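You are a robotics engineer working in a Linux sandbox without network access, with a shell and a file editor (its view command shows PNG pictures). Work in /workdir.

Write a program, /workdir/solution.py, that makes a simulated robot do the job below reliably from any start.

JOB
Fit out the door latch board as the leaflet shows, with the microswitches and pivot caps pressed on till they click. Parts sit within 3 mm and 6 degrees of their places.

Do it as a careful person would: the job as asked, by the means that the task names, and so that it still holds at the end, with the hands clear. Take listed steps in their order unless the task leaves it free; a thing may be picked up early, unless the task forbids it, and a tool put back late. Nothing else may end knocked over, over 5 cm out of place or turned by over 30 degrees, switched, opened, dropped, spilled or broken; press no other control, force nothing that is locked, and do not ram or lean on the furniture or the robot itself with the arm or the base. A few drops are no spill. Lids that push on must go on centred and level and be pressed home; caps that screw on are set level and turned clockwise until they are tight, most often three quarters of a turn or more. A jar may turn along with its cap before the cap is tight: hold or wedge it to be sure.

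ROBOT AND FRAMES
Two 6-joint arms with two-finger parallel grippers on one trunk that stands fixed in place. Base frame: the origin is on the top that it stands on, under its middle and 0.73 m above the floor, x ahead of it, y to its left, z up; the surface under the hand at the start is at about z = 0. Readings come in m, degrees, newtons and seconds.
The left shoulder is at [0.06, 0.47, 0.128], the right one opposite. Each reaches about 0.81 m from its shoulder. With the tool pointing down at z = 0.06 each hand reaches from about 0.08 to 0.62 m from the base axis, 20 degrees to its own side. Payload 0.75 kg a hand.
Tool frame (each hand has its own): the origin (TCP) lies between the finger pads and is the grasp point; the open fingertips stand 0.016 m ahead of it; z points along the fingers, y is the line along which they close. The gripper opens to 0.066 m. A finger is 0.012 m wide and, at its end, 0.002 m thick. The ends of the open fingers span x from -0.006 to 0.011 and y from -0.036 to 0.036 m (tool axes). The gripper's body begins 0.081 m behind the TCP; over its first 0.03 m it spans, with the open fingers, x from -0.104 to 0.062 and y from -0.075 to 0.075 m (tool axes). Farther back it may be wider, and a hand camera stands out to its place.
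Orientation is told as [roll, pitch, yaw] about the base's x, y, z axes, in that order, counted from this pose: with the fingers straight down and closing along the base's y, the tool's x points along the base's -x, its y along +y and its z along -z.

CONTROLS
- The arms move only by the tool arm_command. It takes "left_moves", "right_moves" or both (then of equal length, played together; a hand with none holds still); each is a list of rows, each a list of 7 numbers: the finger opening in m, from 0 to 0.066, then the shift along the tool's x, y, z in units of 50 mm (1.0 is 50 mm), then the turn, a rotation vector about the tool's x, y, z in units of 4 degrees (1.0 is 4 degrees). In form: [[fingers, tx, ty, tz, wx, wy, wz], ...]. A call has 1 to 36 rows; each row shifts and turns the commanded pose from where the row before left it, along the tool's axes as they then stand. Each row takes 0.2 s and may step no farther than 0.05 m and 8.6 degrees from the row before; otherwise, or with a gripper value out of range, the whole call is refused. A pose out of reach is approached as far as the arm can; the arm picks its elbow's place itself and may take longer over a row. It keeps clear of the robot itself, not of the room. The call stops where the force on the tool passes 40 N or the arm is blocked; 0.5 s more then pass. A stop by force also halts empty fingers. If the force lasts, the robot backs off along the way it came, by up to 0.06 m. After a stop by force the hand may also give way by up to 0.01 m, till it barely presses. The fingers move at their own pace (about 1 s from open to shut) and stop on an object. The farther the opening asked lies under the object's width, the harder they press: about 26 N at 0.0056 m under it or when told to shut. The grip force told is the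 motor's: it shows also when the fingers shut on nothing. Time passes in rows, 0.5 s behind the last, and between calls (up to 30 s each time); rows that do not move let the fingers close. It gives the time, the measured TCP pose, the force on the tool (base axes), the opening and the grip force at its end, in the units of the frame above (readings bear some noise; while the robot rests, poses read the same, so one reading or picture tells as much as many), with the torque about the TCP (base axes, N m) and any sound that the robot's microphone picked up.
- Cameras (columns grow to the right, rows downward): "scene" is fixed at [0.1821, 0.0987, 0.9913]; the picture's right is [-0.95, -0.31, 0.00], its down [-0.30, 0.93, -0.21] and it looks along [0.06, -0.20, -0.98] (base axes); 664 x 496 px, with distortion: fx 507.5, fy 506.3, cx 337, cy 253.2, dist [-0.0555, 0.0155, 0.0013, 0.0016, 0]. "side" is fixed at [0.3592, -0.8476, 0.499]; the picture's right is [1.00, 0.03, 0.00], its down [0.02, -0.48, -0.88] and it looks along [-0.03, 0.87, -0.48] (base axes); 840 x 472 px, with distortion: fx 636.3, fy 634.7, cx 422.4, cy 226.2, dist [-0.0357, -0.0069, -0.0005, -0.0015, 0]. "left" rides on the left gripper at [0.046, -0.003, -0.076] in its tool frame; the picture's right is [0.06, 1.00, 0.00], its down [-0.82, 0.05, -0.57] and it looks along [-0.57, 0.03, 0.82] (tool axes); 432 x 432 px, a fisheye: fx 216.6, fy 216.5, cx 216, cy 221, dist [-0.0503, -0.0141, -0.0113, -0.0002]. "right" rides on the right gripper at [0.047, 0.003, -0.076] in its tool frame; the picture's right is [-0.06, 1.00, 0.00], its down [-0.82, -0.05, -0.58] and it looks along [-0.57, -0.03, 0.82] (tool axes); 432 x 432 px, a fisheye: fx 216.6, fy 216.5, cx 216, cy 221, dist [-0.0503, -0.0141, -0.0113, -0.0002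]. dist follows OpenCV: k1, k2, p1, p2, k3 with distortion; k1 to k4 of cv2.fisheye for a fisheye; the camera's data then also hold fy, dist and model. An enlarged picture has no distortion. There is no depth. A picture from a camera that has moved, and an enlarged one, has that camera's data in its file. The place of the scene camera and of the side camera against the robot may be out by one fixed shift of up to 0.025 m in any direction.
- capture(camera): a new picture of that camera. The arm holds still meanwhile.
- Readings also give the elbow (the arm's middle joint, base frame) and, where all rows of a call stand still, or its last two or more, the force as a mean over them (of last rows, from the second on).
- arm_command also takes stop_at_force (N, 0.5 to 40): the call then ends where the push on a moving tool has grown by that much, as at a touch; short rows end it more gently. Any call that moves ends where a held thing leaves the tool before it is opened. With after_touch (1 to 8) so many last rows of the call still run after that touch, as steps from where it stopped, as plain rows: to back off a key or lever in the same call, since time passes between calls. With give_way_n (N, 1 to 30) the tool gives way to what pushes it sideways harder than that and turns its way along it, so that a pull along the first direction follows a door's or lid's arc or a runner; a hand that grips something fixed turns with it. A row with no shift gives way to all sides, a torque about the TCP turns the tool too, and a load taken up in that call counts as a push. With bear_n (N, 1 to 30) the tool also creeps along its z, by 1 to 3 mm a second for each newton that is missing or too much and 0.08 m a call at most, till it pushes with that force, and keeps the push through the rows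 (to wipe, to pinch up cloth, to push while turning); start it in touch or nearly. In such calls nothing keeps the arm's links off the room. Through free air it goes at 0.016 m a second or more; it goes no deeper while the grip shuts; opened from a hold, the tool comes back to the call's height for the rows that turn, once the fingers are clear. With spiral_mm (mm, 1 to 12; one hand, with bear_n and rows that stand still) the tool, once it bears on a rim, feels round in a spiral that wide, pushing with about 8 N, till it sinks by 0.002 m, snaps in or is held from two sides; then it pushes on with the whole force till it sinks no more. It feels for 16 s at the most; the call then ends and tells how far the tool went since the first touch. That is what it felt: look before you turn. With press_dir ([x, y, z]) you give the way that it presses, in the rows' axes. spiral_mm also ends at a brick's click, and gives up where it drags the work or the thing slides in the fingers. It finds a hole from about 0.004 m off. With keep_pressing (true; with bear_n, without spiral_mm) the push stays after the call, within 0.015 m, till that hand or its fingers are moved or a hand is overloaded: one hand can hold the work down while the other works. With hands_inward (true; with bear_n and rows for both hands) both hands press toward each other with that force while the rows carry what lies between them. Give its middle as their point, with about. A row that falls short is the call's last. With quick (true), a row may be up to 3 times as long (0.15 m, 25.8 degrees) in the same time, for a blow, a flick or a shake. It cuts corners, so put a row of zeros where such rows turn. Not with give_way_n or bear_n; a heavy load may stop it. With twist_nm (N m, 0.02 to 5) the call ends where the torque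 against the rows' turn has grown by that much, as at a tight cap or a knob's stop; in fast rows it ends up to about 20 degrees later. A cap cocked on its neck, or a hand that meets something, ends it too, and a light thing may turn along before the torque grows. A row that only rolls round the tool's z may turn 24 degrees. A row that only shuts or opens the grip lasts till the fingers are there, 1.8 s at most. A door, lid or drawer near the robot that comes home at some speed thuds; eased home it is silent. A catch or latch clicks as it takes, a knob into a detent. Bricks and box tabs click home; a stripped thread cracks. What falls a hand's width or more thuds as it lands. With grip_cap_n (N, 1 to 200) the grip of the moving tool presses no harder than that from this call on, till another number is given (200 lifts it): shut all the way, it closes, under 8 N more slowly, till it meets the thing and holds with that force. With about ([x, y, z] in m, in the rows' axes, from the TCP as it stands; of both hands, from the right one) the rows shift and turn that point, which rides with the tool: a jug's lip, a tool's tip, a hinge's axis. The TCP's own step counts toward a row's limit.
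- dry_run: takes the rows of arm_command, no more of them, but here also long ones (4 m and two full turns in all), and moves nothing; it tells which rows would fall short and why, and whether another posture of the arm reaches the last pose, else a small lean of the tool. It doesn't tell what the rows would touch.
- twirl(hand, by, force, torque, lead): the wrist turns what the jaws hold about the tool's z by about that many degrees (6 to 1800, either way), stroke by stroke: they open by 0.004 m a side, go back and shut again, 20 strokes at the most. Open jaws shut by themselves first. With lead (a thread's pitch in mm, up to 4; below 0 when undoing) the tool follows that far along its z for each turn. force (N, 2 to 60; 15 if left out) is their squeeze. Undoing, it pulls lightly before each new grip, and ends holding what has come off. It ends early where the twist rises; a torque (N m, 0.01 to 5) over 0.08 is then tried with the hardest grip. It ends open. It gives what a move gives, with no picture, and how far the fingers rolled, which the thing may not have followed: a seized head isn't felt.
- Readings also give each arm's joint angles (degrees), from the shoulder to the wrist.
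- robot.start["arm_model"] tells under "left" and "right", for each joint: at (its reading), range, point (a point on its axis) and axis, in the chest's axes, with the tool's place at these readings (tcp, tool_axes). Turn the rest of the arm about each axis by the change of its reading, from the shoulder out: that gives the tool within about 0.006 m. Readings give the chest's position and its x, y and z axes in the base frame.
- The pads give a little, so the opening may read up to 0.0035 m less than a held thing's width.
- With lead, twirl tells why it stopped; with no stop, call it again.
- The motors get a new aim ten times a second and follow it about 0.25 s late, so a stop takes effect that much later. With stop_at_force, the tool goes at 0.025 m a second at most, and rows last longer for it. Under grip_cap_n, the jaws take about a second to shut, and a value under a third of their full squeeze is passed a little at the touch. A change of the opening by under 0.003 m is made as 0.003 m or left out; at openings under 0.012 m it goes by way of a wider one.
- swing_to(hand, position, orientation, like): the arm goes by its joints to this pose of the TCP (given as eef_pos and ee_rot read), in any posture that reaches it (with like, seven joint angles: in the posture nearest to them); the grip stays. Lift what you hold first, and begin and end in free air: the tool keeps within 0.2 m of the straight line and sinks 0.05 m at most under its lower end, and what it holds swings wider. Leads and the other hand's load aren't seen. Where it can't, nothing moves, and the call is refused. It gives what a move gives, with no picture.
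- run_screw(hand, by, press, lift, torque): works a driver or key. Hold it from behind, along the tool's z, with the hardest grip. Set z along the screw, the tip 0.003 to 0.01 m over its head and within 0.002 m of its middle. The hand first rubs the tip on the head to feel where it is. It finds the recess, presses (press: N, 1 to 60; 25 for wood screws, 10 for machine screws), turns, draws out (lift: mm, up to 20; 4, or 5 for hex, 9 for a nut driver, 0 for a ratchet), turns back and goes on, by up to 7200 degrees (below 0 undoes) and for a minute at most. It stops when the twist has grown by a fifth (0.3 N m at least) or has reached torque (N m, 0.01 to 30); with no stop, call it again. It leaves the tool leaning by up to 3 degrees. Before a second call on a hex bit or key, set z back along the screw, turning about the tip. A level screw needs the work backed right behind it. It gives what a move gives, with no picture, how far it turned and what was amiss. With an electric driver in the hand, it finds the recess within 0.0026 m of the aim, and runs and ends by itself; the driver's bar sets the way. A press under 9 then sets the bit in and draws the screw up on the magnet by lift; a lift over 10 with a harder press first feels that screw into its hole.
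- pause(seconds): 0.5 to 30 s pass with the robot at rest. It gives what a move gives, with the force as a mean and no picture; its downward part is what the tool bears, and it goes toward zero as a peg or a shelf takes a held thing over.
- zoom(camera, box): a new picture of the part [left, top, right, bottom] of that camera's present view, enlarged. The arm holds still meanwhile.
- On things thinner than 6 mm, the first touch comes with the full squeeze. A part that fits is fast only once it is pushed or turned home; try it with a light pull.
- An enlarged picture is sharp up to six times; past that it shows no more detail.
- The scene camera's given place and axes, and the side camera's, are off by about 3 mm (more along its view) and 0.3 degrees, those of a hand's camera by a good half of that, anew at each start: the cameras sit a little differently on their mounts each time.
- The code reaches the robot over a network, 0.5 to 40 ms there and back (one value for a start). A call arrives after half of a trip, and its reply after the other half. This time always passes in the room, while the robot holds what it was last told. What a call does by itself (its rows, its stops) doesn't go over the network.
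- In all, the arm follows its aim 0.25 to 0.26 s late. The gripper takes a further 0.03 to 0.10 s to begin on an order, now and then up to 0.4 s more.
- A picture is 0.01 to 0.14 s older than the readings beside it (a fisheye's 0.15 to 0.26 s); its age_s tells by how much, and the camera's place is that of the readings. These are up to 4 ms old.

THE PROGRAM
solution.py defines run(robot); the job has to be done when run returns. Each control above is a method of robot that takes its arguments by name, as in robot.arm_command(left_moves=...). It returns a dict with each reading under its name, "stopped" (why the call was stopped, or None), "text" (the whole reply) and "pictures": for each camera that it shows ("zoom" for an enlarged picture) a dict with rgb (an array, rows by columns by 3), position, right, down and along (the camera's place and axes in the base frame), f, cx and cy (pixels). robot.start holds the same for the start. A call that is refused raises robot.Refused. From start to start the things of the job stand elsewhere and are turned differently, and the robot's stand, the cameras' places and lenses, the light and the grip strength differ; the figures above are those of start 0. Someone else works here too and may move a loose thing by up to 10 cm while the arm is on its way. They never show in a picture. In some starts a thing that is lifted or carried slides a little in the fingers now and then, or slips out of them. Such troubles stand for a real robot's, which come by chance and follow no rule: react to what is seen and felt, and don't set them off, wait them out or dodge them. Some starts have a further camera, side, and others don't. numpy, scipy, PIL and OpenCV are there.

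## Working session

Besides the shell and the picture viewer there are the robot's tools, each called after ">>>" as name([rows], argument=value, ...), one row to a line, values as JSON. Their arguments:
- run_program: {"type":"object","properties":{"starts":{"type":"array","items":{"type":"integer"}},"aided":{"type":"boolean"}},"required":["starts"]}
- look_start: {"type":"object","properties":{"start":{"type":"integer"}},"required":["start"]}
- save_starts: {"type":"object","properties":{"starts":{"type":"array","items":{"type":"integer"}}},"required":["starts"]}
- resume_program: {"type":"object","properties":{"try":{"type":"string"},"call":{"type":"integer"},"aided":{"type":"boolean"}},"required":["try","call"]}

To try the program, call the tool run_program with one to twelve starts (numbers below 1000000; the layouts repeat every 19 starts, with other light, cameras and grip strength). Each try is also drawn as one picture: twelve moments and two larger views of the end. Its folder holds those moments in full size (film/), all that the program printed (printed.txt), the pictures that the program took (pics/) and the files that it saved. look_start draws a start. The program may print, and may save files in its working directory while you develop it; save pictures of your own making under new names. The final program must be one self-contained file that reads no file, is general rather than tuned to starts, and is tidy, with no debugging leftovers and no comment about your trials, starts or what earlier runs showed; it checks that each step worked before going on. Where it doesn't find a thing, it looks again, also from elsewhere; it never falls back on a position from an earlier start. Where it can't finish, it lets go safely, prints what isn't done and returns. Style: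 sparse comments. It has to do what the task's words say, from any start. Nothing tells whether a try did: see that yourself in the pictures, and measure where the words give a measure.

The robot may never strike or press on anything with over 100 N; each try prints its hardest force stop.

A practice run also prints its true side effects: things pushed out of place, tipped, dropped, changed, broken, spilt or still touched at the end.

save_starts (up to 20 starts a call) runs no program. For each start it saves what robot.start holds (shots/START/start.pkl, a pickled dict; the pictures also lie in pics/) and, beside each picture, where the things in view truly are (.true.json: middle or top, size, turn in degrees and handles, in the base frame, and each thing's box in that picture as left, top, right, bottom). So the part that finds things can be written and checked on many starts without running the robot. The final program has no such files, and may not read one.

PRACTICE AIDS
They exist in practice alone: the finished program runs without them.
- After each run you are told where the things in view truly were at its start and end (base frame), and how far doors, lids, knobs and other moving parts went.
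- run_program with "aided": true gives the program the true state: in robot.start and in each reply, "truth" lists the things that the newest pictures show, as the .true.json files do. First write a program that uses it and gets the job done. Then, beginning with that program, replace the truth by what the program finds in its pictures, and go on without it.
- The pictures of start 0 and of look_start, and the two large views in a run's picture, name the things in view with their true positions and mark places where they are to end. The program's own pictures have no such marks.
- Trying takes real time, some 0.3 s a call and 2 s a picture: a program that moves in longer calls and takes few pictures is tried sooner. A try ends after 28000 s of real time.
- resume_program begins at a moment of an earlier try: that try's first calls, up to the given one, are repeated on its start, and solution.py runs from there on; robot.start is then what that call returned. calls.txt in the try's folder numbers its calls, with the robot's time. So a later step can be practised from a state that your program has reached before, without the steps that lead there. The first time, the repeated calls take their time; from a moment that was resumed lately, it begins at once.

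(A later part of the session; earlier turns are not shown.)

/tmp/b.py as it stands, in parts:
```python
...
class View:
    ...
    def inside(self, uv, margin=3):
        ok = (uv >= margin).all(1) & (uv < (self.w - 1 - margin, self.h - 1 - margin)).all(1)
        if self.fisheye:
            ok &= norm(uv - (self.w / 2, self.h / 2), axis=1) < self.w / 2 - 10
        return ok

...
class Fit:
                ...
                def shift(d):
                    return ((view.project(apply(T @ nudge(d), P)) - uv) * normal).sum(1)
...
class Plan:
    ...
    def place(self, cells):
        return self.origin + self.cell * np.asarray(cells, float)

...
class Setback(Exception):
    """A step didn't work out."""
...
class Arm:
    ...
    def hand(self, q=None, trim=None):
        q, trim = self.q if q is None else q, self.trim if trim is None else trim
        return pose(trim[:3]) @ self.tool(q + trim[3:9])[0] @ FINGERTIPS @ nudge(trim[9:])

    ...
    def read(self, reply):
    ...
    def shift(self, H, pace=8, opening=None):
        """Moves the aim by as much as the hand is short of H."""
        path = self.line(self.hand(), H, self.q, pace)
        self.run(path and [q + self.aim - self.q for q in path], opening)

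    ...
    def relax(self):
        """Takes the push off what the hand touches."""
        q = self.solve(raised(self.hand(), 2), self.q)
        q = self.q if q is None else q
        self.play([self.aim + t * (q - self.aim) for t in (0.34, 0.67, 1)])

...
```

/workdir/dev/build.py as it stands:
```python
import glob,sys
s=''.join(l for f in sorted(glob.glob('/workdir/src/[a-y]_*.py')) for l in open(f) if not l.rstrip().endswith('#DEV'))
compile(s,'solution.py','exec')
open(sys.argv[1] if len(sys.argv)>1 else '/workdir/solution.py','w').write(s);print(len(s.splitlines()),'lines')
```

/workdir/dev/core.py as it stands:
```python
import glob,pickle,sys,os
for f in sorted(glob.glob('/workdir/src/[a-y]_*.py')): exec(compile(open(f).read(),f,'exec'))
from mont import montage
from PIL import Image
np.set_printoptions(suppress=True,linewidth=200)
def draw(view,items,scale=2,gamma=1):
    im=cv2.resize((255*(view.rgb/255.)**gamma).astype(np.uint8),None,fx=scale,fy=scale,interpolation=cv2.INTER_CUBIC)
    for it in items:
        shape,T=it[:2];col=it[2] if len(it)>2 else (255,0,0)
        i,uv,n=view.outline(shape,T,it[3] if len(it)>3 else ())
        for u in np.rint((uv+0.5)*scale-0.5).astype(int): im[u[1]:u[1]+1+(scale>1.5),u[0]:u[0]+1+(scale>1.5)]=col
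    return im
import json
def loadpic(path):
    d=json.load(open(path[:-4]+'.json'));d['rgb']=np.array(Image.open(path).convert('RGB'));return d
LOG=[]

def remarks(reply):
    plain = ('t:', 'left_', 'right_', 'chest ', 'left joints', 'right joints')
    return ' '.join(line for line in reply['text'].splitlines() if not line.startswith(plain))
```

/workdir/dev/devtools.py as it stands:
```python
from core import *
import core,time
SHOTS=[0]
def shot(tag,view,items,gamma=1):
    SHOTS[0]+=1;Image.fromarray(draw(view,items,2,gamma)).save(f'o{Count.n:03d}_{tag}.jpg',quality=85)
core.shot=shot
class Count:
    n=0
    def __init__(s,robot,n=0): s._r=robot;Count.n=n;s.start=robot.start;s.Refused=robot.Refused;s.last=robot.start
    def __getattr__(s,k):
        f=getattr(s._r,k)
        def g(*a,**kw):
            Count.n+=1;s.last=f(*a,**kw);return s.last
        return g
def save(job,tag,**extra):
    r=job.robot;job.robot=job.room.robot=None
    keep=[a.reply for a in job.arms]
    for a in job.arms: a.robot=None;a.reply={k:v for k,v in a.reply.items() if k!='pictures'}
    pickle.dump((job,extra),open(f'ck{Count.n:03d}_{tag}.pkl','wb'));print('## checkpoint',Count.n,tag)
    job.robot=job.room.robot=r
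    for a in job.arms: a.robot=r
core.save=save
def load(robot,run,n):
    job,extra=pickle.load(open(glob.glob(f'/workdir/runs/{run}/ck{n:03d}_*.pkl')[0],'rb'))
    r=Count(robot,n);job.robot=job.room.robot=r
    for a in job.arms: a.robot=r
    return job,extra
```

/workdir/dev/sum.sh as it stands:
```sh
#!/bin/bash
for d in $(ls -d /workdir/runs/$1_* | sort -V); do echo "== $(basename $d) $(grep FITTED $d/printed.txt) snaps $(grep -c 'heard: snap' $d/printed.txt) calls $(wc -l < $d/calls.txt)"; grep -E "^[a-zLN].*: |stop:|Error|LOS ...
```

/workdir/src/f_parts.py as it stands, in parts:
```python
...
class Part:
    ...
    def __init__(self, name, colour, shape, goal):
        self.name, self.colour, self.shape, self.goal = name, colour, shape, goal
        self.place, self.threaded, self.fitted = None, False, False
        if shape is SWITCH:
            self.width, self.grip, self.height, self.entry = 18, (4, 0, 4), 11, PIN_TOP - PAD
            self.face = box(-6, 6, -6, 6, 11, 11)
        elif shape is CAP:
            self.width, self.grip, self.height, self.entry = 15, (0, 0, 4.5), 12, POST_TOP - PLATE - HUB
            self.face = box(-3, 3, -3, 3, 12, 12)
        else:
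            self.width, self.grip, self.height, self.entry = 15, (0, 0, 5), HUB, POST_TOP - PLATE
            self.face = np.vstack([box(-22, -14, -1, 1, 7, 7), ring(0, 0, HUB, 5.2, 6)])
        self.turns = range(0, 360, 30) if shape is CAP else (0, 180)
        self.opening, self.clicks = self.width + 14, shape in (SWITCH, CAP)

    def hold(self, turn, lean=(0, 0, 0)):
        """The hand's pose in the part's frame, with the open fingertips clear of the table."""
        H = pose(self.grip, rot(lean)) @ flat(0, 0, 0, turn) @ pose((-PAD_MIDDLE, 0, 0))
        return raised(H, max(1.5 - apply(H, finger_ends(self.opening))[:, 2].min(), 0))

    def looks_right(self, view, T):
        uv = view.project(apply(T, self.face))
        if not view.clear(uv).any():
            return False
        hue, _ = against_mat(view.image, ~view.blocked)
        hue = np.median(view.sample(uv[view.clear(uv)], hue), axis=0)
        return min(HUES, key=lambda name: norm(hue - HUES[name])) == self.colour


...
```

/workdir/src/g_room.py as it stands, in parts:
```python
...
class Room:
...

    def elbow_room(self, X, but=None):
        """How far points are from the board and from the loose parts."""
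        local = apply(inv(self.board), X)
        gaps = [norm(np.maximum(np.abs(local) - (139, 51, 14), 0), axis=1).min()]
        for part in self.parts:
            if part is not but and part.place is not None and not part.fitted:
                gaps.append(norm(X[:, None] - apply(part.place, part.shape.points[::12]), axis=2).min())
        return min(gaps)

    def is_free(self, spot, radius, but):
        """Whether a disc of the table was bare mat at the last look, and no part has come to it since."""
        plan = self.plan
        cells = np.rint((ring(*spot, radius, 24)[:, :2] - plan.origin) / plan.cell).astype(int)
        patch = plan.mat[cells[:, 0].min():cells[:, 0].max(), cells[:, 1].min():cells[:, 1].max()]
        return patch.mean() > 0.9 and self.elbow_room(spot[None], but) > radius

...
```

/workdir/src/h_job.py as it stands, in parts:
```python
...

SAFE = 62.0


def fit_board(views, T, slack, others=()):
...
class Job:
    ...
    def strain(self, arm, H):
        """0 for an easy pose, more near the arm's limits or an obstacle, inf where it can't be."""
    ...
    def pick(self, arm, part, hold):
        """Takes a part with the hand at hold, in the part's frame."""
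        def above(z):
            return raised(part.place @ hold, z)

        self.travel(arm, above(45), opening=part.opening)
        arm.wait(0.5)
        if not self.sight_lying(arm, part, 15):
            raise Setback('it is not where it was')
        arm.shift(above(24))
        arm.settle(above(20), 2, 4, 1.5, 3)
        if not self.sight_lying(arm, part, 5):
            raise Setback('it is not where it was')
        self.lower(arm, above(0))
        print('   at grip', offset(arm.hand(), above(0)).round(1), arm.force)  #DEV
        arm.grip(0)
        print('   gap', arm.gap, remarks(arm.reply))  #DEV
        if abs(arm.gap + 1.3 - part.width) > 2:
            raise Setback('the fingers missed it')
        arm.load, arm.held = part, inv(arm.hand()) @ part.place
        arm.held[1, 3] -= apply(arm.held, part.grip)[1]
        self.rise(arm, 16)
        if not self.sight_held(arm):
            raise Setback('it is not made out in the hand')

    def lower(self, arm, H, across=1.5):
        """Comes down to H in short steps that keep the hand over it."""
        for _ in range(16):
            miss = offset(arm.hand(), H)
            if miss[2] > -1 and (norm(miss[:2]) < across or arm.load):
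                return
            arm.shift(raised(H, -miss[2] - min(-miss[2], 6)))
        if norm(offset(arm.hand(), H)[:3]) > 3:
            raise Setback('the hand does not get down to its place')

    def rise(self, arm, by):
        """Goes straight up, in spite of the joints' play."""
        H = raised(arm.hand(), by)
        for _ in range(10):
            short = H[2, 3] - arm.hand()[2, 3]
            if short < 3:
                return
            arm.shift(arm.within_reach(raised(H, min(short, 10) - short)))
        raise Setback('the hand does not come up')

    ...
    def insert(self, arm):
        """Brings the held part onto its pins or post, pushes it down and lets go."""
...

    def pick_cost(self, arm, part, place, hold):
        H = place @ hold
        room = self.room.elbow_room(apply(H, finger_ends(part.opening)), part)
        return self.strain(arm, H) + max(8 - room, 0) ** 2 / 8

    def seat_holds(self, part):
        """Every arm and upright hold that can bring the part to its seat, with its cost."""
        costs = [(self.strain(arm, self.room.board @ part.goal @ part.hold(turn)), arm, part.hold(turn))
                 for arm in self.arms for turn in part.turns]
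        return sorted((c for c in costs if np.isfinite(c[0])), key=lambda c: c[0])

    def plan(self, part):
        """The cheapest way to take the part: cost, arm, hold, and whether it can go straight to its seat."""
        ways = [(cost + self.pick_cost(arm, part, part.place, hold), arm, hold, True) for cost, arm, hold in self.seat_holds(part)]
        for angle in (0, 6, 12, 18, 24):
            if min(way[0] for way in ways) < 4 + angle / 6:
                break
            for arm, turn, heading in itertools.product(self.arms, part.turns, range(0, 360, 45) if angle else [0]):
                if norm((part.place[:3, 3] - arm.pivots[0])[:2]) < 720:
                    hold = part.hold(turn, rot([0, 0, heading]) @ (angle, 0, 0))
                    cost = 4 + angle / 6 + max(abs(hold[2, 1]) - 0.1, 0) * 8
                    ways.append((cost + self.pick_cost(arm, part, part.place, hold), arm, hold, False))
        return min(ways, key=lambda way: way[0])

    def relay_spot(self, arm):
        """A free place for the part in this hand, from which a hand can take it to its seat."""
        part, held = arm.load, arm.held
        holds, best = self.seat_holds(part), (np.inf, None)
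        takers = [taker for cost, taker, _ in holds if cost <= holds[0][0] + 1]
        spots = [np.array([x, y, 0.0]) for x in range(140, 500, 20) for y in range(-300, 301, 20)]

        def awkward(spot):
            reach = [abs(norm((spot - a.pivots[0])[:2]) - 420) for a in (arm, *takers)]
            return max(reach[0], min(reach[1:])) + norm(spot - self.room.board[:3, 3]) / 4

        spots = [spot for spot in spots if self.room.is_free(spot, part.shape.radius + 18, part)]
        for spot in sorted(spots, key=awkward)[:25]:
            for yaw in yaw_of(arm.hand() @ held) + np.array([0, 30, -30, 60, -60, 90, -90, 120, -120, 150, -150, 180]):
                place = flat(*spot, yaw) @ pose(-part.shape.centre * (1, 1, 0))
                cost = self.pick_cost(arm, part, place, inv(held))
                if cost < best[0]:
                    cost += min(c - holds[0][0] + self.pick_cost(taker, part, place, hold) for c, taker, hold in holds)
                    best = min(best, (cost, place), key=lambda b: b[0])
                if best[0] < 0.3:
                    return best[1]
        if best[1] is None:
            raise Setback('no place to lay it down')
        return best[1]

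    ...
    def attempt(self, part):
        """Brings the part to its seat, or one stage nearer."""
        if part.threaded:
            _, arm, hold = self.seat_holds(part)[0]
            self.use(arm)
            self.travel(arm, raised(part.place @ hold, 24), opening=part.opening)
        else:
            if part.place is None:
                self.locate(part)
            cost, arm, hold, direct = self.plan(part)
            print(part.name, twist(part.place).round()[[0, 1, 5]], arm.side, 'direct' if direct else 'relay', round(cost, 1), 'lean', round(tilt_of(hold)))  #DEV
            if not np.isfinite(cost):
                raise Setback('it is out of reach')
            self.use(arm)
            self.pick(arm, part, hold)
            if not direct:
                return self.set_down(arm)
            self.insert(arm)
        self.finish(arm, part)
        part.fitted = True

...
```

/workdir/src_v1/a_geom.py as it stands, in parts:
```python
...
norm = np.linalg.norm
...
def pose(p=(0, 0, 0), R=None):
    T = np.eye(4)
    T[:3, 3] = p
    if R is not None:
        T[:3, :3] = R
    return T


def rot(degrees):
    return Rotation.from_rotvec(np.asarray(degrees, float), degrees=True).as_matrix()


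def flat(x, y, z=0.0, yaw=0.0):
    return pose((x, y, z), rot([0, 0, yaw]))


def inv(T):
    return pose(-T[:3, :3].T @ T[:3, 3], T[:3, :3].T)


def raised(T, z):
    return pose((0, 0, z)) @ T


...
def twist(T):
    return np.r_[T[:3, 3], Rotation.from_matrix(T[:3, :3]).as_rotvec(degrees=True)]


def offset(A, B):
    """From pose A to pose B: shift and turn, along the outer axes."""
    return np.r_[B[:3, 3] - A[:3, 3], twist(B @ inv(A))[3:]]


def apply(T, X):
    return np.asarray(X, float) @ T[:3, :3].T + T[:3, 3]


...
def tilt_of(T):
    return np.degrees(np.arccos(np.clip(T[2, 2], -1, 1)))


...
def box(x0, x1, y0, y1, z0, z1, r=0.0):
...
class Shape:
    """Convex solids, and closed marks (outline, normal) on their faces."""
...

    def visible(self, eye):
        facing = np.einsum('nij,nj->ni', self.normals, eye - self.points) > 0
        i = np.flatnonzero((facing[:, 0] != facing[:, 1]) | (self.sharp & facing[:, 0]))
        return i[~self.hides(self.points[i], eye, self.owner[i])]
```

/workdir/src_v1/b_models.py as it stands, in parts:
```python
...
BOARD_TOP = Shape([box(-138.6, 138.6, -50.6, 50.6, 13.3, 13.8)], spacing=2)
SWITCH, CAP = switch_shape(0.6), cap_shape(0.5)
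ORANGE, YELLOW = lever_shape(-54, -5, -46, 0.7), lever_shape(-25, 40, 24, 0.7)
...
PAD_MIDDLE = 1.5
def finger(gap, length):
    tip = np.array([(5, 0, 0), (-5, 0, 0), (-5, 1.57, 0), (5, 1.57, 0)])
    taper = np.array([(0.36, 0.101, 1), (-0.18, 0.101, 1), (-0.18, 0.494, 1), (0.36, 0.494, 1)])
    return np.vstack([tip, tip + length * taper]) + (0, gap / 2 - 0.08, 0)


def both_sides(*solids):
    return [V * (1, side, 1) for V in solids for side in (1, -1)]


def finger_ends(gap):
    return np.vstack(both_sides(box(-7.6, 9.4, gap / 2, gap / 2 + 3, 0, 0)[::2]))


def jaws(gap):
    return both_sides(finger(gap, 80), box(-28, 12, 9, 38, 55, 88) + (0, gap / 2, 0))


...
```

```bash
cd /workdir && cat > dev/ed.py <<'EOF'
def sub(f,a,b,cnt=1):
    f='/workdir/src/'+f;s=open(f).read();assert a in s,(f,a);open(f,'w').write(s.replace(a,b,cnt))
def between(f,a,b,new):
    f='/workdir/src/'+f;s=open(f).read();i=s.index(a);j=s.index(b,i) if b else len(s);open(f,'w').write(s[:i]+new+s[j:])
EOF
cd dev && python - <<'EOF'
from ed import *
sub('a_geom.py','''    def visible(self, eye):''','''    def distance(self, X):
        """How near points come, roughly; below 0 inside."""
        return min((X @ planes[:, :3].T + planes[:, 3]).max(1).min() for planes in self.planes)

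    def visible(self, eye):''')
sub('b_models.py','''def jaws(gap):''','''def finger_edges(gap):
    return np.vstack(both_sides(*(finger(gap, length)[4:] for length in range(0, 17, 2))))


def jaws(gap):''')
sub('b_models.py','''SWITCH, CAP = ''','''BOARD_BULK = Shape([box(-139, 139, -51, 51, -20, 13.8), box(-118, 118, -38, 38, 0, 30)], spacing=50)
SWITCH, CAP = ''')
f='f_parts.py'
between(f,"    def hold(self","    def looks_right",'''    def hold(self, turn, lean=(0, 0, 0), aside=0):
        """The hand's pose in the part's frame, with the open fingertips clear of the table."""
        H = pose(self.grip, rot(lean)) @ flat(0, 0, 0, turn) @ pose((-PAD_MIDDLE, aside, 0))
        return raised(H, max(1.5 - apply(H, finger_ends(self.opening))[:, 2].min(), 0))

    def misgiving(self, hold):
        """What speaks against a hold: a finger that bites too high, or a like hold that failed."""
        middle = apply(inv(hold), self.grip)[1]
        bite = self.height - apply(hold, [(0, middle + side * self.width / 2, 0) for side in (1, -1)])[:, 2].max()
        apart = [norm(apply(hold, (PAD_MIDDLE, 0, 20)) - apply(H, (PAD_MIDDLE, 0, 20))) + 16 * norm(np.cross(hold[:3, 1], H[:3, 1]))
                 for H in self.failed_holds]
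        return max(4 - bite, 0) ** 2 + sum(8 * max(1 - d / 6, 0) for d in apart)

''')
sub(f,"self.place, self.threaded, self.fitted = None, False, False","self.place, self.threaded, self.fitted, self.failed_holds = None, False, False, []")
f='g_room.py'
between(f,"    def elbow_room","    def is_free",'''    def elbow_room(self, X, but=None):
        """How far points are from the board and from the loose parts."""
        gaps = [BOARD_BULK.distance(apply(inv(self.board), X))]
        for part in self.parts:
            if part is not but and part.place is not None and norm(X[0] - part.place[:3, 3]) < 140:
                gaps.append(part.shape.distance(apply(inv(part.place), X)))
        return min(gaps)

''')
f='h_job.py'
between(f,"    def pick_cost","    def seat_holds",'''    def crowding(self, part, H):
        """0 where the open fingers have room at H, inf where they have none."""
        room = self.room.elbow_room(apply(H, finger_edges(part.opening)), part)
        return max(6 - room, 0) ** 2 / 4 if room > 0.3 else np.inf

    def pick_cost(self, arm, part, H):
        return self.strain(arm, H) + self.crowding(part, H)

''')
between(f,"    def seat_holds","    def relay_spot",'''    def seat_holds(self, part):
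        """Every arm and turn of the hand that can bring the part to its seat, with its cost."""
        costs = [(self.strain(arm, self.room.board @ part.goal @ part.hold(turn)), arm, turn)
                 for arm in self.arms for turn in part.turns]
        return sorted((c for c in costs if np.isfinite(c[0])), key=lambda c: c[0])

    def plan(self, part):
        """The cheapest way to take the part: cost, arm, hold, and whether it can go straight to its seat."""
        onward = {(arm, turn): cost for cost, arm, turn in self.seat_holds(part)}
        leans = [(0, 0)] + list(itertools.product((6, 12, 18, 24), range(0, 360, 45)))
        best = (np.inf, None, None, False)
        for (angle, heading), turn, aside in itertools.product(leans, part.turns, (0, 3, -3, 5.2, -5.2)):
            cost = angle / 6 + max(abs(aside) - 1, 0) ** 2 / 4
            if cost + RELAY * (angle > 0) >= best[0]:
                continue
            hold = part.hold(turn, rot([0, 0, heading]) @ (angle, 0, 0), aside)
            cost += part.misgiving(hold) + self.crowding(part, part.place @ hold)
            for arm in self.arms:
                direct = angle == 0 and onward.get((arm, turn), np.inf) < RELAY + min(onward.values(), default=0)
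                total = cost + (onward[arm, turn] - min(onward.values()) if direct else RELAY)
                if total < best[0] and norm((part.place[:3, 3] - arm.pivots[0])[:2]) < 720:
                    best = min(best, (total + self.strain(arm, part.place @ hold), arm, hold, direct), key=lambda way: way[0])
        return best

''')
sub(f,"cost = self.pick_cost(arm, part, place, inv(held))","cost = self.pick_cost(arm, part, place @ inv(held))")
sub(f,"cost += min(c - holds[0][0] + self.pick_cost(taker, part, place, hold) for c, taker, hold in holds)",
      "cost += min(c - holds[0][0] + self.pick_cost(taker, part, place @ part.hold(turn)) for c, taker, turn in holds)")
sub(f,'''            _, arm, hold = self.seat_holds(part)[0]''','''            _, arm, turn = self.seat_holds(part)[0]''')
sub(f,"raised(part.place @ hold, 24), opening=part.opening)","raised(part.place @ part.hold(turn), 24), opening=part.opening)")
sub(f,"SAFE = 62.0\n","SAFE = 62.0\nRELAY = 4.0\n")
sub(f,"'lean', round(tilt_of(hold)))","'lean', round(tilt_of(hold)), 'aside', round(apply(inv(hold), part.grip)[1]), 'room', round(self.room.elbow_room(apply(part.place, part.shape.points), part)))")
sub(f,'''        self.lower(arm, above(0))
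''','''        part.failed_holds.append(hold)
        self.lower(arm, above(0), 1.0 if self.crowding(part, above(0)) else 2.0)
''')
sub(f,'''        arm.load, arm.held = part, inv(arm.hand()) @ part.place
''','''        arm.load, arm.held, part.failed_holds = part, inv(arm.hand()) @ part.place, []
''')
sub(f,'''        arm.held[1, 3] -= apply(arm.held, part.grip)[1]
''','''        arm.held[1, 3] -= apply(arm.held, part.grip)[1]
''')
between(f,"    def lower(self","    def rise",'''    def lower(self, arm, H, across=2.0):
        """Comes down to H in short steps that keep the hand over it, or till it touches."""
        log = ''  #DEV
        for _ in range(24):
            miss = offset(arm.hand(), H)
            high, over = -miss[2], norm(miss[:2]) < across
            log += '(%.1f %.1f %.1f F%.0f)' % (*twist(inv(H) @ arm.hand())[:2], high, arm.force[2])  #DEV
            if arm.force[2] > 12 or (high < 1 and (over or arm.load)):
                break
            arm.shift(raised(H, high - min(high, 3 * across if over or arm.load or high > 18 else 1)))
        if across < 2 or arm.force[2] > 12: print('   lower', log)  #DEV
        if norm(offset(arm.hand(), H)[:3]) > (8 if arm.load else 3):
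            raise Setback('the hand does not get down to its place')
        if arm.force[2] > 12:
            arm.relax()

''')
EOF
cd .. && python dev/build.py /tmp/b.py && sed -i "s/'\\\\n'+'.'\*2100/'\\\\n'+' '*2600+'.'/" dev/main.py && cat dev/main.py && cp dev/main.py solution.py
```

```text
1355 lines
import sys; sys.path.insert(0,'/workdir/dev')
from devtools import *
def run(robot):
    job=Job(Count(robot))
    try: job.run()
    finally:
        pickle.dump(LOG,open('log.pkl','wb'))
        open('end.txt','w').write('\n'.join(f'{p.name} {p.fitted}' for p in job.room.parts))
        print('FITTED',sum(p.fitted for p in job.room.parts),'\n'+' '*2600+'.')
```

>>> run_program(starts=[12,1000,1019,10], aided=true)

```text
start 12: the program ran to its end; ended at 582 s after 537 calls; force stops 0; side effects: none; picture: runs/021_start12/film.png
truly, at the start (base frame, m): orange latch lever middle [0.141, -0.077, 0.007], turned -157.0 degrees; yellow latch lever middle [0.444, 0.066, 0.007], turned 59.0 degrees; grey microswitch middle [0.152, 0.263, 0.006], turned -98.0 degrees; red microswitch middle [0.38, 0.0, 0.006], turned 3.0 degrees; blue microswitch middle [0.42, -0.063, 0.006], turned 36.0 degrees; pivot cap middle [0.206, 0.087, 0.006], turned 99.0 degrees; pivot cap middle [0.47, -0.157, 0.006], turned 165.0 degrees; leaflet middle [0.61, 0.024, 0.133], turned -91.0 degrees; fan wheel middle [0.324, 0.381, 0.024], turned -90.0 degrees; terminal cover middle [0.209, 0.39, 0.007], turned -90.0 degrees; fuse carton middle [0.589, 0.34, 0.018], turned -84.0 degrees; orange thrust collar middle [0.209, 0.445, 0.004], turned -90.0 degrees; thumb nut middle [0.339, 0.48, 0.01], turned -90.0 degrees
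truly, at the end (base frame, m): orange latch lever middle [0.301, 0.083, 0.023], turned -90.0 degrees; yellow latch lever middle [0.302, -0.04, 0.023], turned -90.0 degrees; grey microswitch middle [0.328, 0.093, 0.025], turned -90.0 degrees; red microswitch middle [0.31, 0.007, 0.025], turned -90.0 degrees; blue microswitch middle [0.329, -0.069, 0.025], turned -90.0 degrees; pivot cap middle [0.295, 0.06, 0.037], turned 14.0 degrees; pivot cap middle [0.295, -0.032, 0.037], turned 75.0 degrees; terminal cover middle [0.209, 0.39, 0.007], turned -90.0 degrees; orange thrust collar middle [0.209, 0.445, 0.004], turned -90.0 degrees; blue spacer middle [0.209, 0.49, 0.01], turned -90.0 degrees; fan wheel middle [0.324, 0.381, 0.024], turned -90.0 degrees; blue spacer middle [0.209, 0.535, 0.01], turned -90.0 degrees; gold bearing strap middle [0.274, 0.51, 0.006], turned -95.0 degrees; thumb nut middle [0.339, 0.48, 0.01], turned -90.0 degrees; thumb nut middle [0.339, 0.535, 0.01], turned -90.0 degrees; fan bracket middle [0.304, 0.66, 0.049], turned -90.0 degrees
                                                                                                                                                                                                                                                                                                                                                                                                                                                                                                                                                                                                                                                                                                                                                                                                                                                                                                                                                                                                                                                                                                                                                                                                                                                                                                                                                                    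                                                                                                                                                                                                                                                                                                                                                                                                                                                                                                                                                                                                                                                                                                                                                                                                                                                                                                                                                                                                                                                                                                                                                                                                                              .

start 1000: the program ran to its end; ended at 570 s after 540 calls; force stops 0; side effects: none; picture: runs/021_start1000/film.png
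truly, at the start (base frame, m): orange latch lever middle [0.141, -0.077, 0.007], turned -157.0 degrees; yellow latch lever middle [0.444, 0.067, 0.007], turned 59.0 degrees; grey microswitch middle [0.152, 0.263, 0.006], turned -98.0 degrees; red microswitch middle [0.38, 0.001, 0.006], turned 3.0 degrees; blue microswitch middle [0.42, -0.063, 0.006], turned 36.0 degrees; pivot cap middle [0.206, 0.087, 0.006], turned 99.0 degrees; pivot cap middle [0.47, -0.157, 0.006], turned 165.0 degrees; fan wheel middle [0.324, 0.381, 0.024], turned -90.0 degrees; leaflet middle [0.61, 0.024, 0.133], turned -91.0 degrees; terminal cover middle [0.209, 0.39, 0.007], turned -90.0 degrees; diode carton middle [0.589, -0.34, 0.025], turned -99.0 degrees; fuse carton middle [0.589, 0.34, 0.018], turned -84.0 degrees; orange thrust collar middle [0.209, 0.445, 0.004], turned -90.0 degrees; thumb nut middle [0.339, 0.48, 0.01], turned -90.0 degrees; blue spacer middle [0.209, 0.49, 0.01], turned -90.0 degrees; gold bearing strap middle [0.274, 0.51, 0.006], turned -95.0 degrees
truly, at the end (base frame, m): orange latch lever middle [0.301, 0.083, 0.023], turned -90.0 degrees; yellow latch lever middle [0.301, -0.04, 0.023], turned -91.0 degrees; grey microswitch middle [0.328, 0.093, 0.025], turned -90.0 degrees; red microswitch middle [0.31, 0.007, 0.025], turned -90.0 degrees; blue microswitch middle [0.329, -0.069, 0.025], turned -90.0 degrees; pivot cap middle [0.295, 0.06, 0.037], turned 10.0 degrees; pivot cap middle [0.295, -0.032, 0.037], turned 79.0 degrees; blue spacer middle [0.209, 0.49, 0.01], turned -90.0 degrees; orange thrust collar middle [0.209, 0.445, 0.004], turned -90.0 degrees; terminal cover middle [0.209, 0.39, 0.007], turned -90.0 degrees; blue spacer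 middle [0.209, 0.535, 0.01], turned -90.0 degrees; fan wheel middle [0.324, 0.381, 0.024], turned -90.0 degrees; gold bearing strap middle [0.274, 0.51, 0.006], turned -95.0 degrees; thumb nut middle [0.339, 0.48, 0.01], turned -90.0 degrees; fan bracket middle [0.304, 0.66, 0.049], turned -90.0 degrees; new mica cover middle [0.339, -0.735, 0.006], turned -86.0 degrees
                                                                                                                                                                                                                                                                                                                                                                                                                                                                                                                                                                                                                                                                                                                                                                                                                                                                                                                                                                                                                                                                                                                                                                                                                                                                                                                                                                                                                                                                                                                                                                                                                                                                                                                                                                                                                                                                                                                                                                                                                                                                                                          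                                                                                                                                                                                                                                                                                                                                                                                                                                                                                        .

start 1019: the program ran to its end; ended at 532 s after 512 calls; force stops 0; side effects: none; picture: runs/021_start1019/film.png
truly, at the start (base frame, m): orange latch lever middle [0.141, -0.077, 0.007], turned -157.0 degrees; yellow latch lever middle [0.444, 0.067, 0.007], turned 59.0 degrees; grey microswitch middle [0.152, 0.263, 0.006], turned -98.0 degrees; red microswitch middle [0.38, 0.001, 0.006], turned 3.0 degrees; blue microswitch middle [0.42, -0.063, 0.006], turned 36.0 degrees; pivot cap middle [0.206, 0.087, 0.006], turned 99.0 degrees; pivot cap middle [0.47, -0.157, 0.006], turned 165.0 degrees; fan wheel middle [0.324, 0.381, 0.024], turned -90.0 degrees; leaflet middle [0.61, 0.024, 0.133], turned -91.0 degrees; terminal cover middle [0.209, 0.39, 0.007], turned -90.0 degrees; fuse carton middle [0.589, 0.34, 0.018], turned -84.0 degrees; thumb nut middle [0.339, 0.48, 0.01], turned -90.0 degrees; orange thrust collar middle [0.209, 0.445, 0.004], turned -90.0 degrees; gold bearing strap middle [0.274, 0.51, 0.006], turned -95.0 degrees; blue spacer middle [0.209, 0.49, 0.01], turned -90.0 degrees; thumb nut middle [0.339, 0.535, 0.01], turned -90.0 degrees
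truly, at the end (base frame, m): orange latch lever middle [0.301, 0.083, 0.023], turned -90.0 degrees; yellow latch lever middle [0.301, -0.039, 0.023], turned -90.0 degrees; grey microswitch middle [0.328, 0.093, 0.025], turned -90.0 degrees; red microswitch middle [0.31, 0.007, 0.025], turned -90.0 degrees; blue microswitch middle [0.329, -0.069, 0.025], turned -90.0 degrees; pivot cap middle [0.295, 0.06, 0.037], turned 17.0 degrees; pivot cap middle [0.295, -0.032, 0.037], turned 79.0 degrees; terminal cover middle [0.209, 0.39, 0.007], turned -90.0 degrees; orange thrust collar middle [0.209, 0.445, 0.004], turned -90.0 degrees; blue spacer middle [0.209, 0.49, 0.01], turned -90.0 degrees; blue spacer middle [0.209, 0.535, 0.01], turned -90.0 degrees; fan wheel middle [0.324, 0.381, 0.024], turned -90.0 degrees; gold bearing strap middle [0.274, 0.51, 0.006], turned -95.0 degrees; thumb nut middle [0.339, 0.48, 0.01], turned -90.0 degrees; new mica cover middle [0.339, -0.735, 0.006], turned -86.0 degrees; coupler carton middle [0.579, -0.47, 0.03], turned -87.0 degrees
                                                                                                                                                                                                                                                                                                                                                                                                                                                                                                                                                                                                                                                                                                                                                                                                                                                                                                                                                                                                                                                                                                                                                                                                                                                                                                                                                         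                                                                                                                                                                                                                                                                                                                                                                                                                                                                                                                                                                                                                                                                                                                                                                                                                                                                                                                                                                                                                                                                                                                                                                                                                                         .

start 10: the program ran to its end; ended at 596 s after 551 calls; force stops 0; side effects: none; picture: runs/021_start10/film.png
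truly, at the start (base frame, m): orange latch lever middle [0.205, -0.209, 0.007], turned -66.0 degrees; yellow latch lever middle [0.234, -0.09, 0.007], turned -129.0 degrees; grey microswitch middle [0.105, 0.087, 0.006], turned -135.0 degrees; red microswitch middle [0.22, 0.054, 0.006], turned 41.0 degrees; blue microswitch middle [0.396, 0.093, 0.006], turned -32.0 degrees; pivot cap middle [0.421, -0.381, 0.006], turned -20.0 degrees; pivot cap middle [0.349, -0.32, 0.006], turned -84.0 degrees; leaflet middle [0.556, -0.066, 0.133], turned -93.0 degrees; diode carton middle [0.589, -0.44, 0.025], turned -99.0 degrees; fan wheel middle [0.324, 0.281, 0.024], turned -90.0 degrees; coupler carton middle [0.579, -0.57, 0.03], turned -87.0 degrees; terminal cover middle [0.209, 0.29, 0.007], turned -90.0 degrees; foot carton middle [0.689, -0.43, 0.025], turned -86.0 degrees; orange thrust collar middle [0.209, 0.345, 0.004], turned -90.0 degrees; grommet carton middle [0.679, -0.55, 0.02], turned -100.0 degrees; thumb nut middle [0.339, 0.38, 0.01], turned -90.0 degrees
truly, at the end (base frame, m): orange latch lever middle [0.301, -0.016, 0.023], turned -90.0 degrees; yellow latch lever middle [0.301, -0.14, 0.023], turned -90.0 degrees; grey microswitch middle [0.329, -0.007, 0.025], turned -90.0 degrees; red microswitch middle [0.31, -0.094, 0.025], turned -90.0 degrees; blue microswitch middle [0.329, -0.169, 0.025], turned -90.0 degrees; pivot cap middle [0.295, -0.04, 0.037], turned -110.0 degrees; pivot cap middle [0.295, -0.132, 0.037], turned 179.0 degrees; blue spacer middle [0.209, 0.435, 0.01], turned -90.0 degrees; blue spacer middle [0.209, 0.39, 0.01], turned -90.0 degrees; gold bearing strap middle [0.274, 0.41, 0.006], turned -95.0 degrees;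 orange thrust collar middle [0.209, 0.345, 0.004], turned -90.0 degrees; thumb nut middle [0.339, 0.435, 0.01], turned -90.0 degrees; fan bracket middle [0.304, 0.56, 0.049], turned -90.0 degrees; thumb nut middle [0.339, 0.38, 0.01], turned -90.0 degrees; terminal cover middle [0.209, 0.29, 0.007], turned -90.0 degrees; fan wheel middle [0.324, 0.281, 0.024], turned -90.0 degrees
                                                                                                                                                                                                                                                                                                                                                                                                                                                                                                                                                                                                                                                                                                                                                                                                                                                                                                                                                                                                                                                                                                                                                                                                                                                                                                                                                                                                                                                                                                                                                                                                                                                                                                                                                                                                                                                                                                                                                                                                                                                                                               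                                                                                                                                                                                                                                                                                                                                                                                                                                                                                                   .
```

```bash
cd /workdir && grep -h -B3 -A3 "   lower" runs/021_*/printed.txt | cut -c1-330 | head -50; cat > dev/main.py <<'EOF'
import sys,contextlib; sys.path.insert(0,'/workdir/dev')
from devtools import *
def run(robot):
    job=Job(Count(robot))
    with open('out.txt','w',buffering=1) as f, contextlib.redirect_stdout(f):
        try: job.run()
        finally:
            pickle.dump(LOG,open('log.pkl','wb'))
            print('FITTED',sum(p.fitted for p in job.room.parts))
EOF
sed -i 's/printed.txt/out.txt/g' dev/sum.sh; python dev/build.py
```

```text
   gap 16.9 
   held 0.93 [ 0.3  0.2  0.   0.5 -0.2  0.3] gap 16.9
   held 0.93 [ 0.  -0.1 -0.1 -0.3 -0.  -0.2] gap 16.9
   lower (1.9 -2.2 32.3 F2)(-2.1 2.1 23.6 F-0)(0.6 -0.7 18.3 F1)(-0.3 -3.0 13.8 F1)(-1.4 -2.0 8.3 F3)(-1.7 0.6 2.3 F6)(-1.6 0.3 2.2 F9)(0.4 -0.7 2.2 F11)(0.4 -0.8 2.2 F16)
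blue microswitch [157.   3. -32.] right direct 0.0 lean 0 aside 0 room 86
   lying 0.93 [ 1.9  4.5  4.1 -0.  -0.   0.2]
   lying 0.92 [-0.6 -0.2 -0.3  0.   0.   0. ]
--
yellow latch lever [ 244.  -95. -129.] right direct 3.0 lean 0 aside -3 room 4
   lying 0.82 [-0.9  1.5  1.3  0.  -0.   0. ]
   lying 0.85 [-0.5  0.4  0.2  0.  -0.   0.1]
   lower (-0.1 0.2 19.3 F3)(0.1 0.2 16.1 F2)(-1.0 0.2 12.7 F3)(-1.3 0.4 11.3 F2)(0.6 0.6 10.1 F3)(0.5 0.8 7.8 F3)(0.0 0.3 4.2 F1)(-0.2 -0.2 1.9 F2)(0.2 0.4 -0.4 F2)
   at grip [ 0.2 -0.4  0.4  0.  -0.   0. ] [0.5 0.4 1.7]
   gap 13.700000000000001 
   held 0.8 [-0.3 -0.   0.6  0.4 -0.9  2.9] gap 13.7
--
red microswitch [393. -18.  93.] right direct 10.3 lean 0 aside -5 room 9
   lying 0.87 [-0.2  0.2  2.2 -0.   0.  -0. ]
   lying 0.88 [ 0.2 -0.1 -0.2 -0.   0.   0.1]
   lower (0.8 -0.5 18.6 F1)(-1.0 -1.7 15.1 F1)(-1.3 -0.1 15.0 F1)(-1.3 -0.5 11.7 F1)(1.1 -2.4 4.3 F0)(0.4 -0.9 3.6 F0)(0.0 -0.9 3.6 F-1)(-1.0 0.1 5.3 F-0)(-2.2 1.4 4.4 F0)(1.3 -0.6 0.9 F1)(1.3 -0.7 0.8 F-0)(0.5 0.1 0.3 F-0)
   at grip [-0.1  0.5 -0.3  0.1 -0.1  0.2] [-6.3 -9.2 -0.4]
   gap 16.8 
   held 0.84 [ 0.3 -0.1  0.  -0.  -0.1 -0.2] gap 16.8
--
red microswitch [390.  -8.  93.] right relay 11.3 lean 12 aside 3 room 9
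   lying 0.87 [-0.1  0.1  2.6  0.   0.   0.1]
   lying 0.87 [-0.1 -0.1 -0.8  0.  -0.  -0.1]
   lower (3.2 3.4 20.4 F2)(2.2 3.1 16.8 F3)(2.2 2.9 14.6 F2)(2.3 1.6 11.2 F2)(1.5 1.5 8.0 F2)(0.4 1.6 4.5 F1)(-0.2 2.1 0.8 F1)(1.5 -0.5 0.1 F2)(1.3 -0.5 -0.3 F1)(0.4 0.1 -1.7 F4)
   at grip [ 0.4 -0.6  1.7 -0.1 -0.1  0.1] [5.1 5.6 3.5]
   gap 17.1 
   held 0.76 [-0.3 -0.   1.8  4.6 -0.3 -0.3] gap 17.1
   held 0.89 [-0.1  0.3 -0.   2.5  0.5 -0.3] gap 16.8
   lower (6.7 -1.4 32.1 F2)(-0.6 0.2 20.4 F0)(3.9 -1.0 18.9 F2)(2.6 1.6 13.6 F1)(2.7 0.1 8.6 F2)(0.7 0.8 2.5 F3)(0.1 1.2 1.5 F6)(0.1 1.1 1.5 F8)(0.2 0.9 1.5 F11)(0.5 0.5 1.4 F18)
red microswitch [ 359. -183.   93.] right direct 0.0 lean 0 aside 0 room 36
   lying 0.96 [-0.6 -1.   1.9  0.  -0.   0.2]
   lying 0.92 [-0.2  0.1 -0.4  0.   0.   0. ]
1355 lines
```

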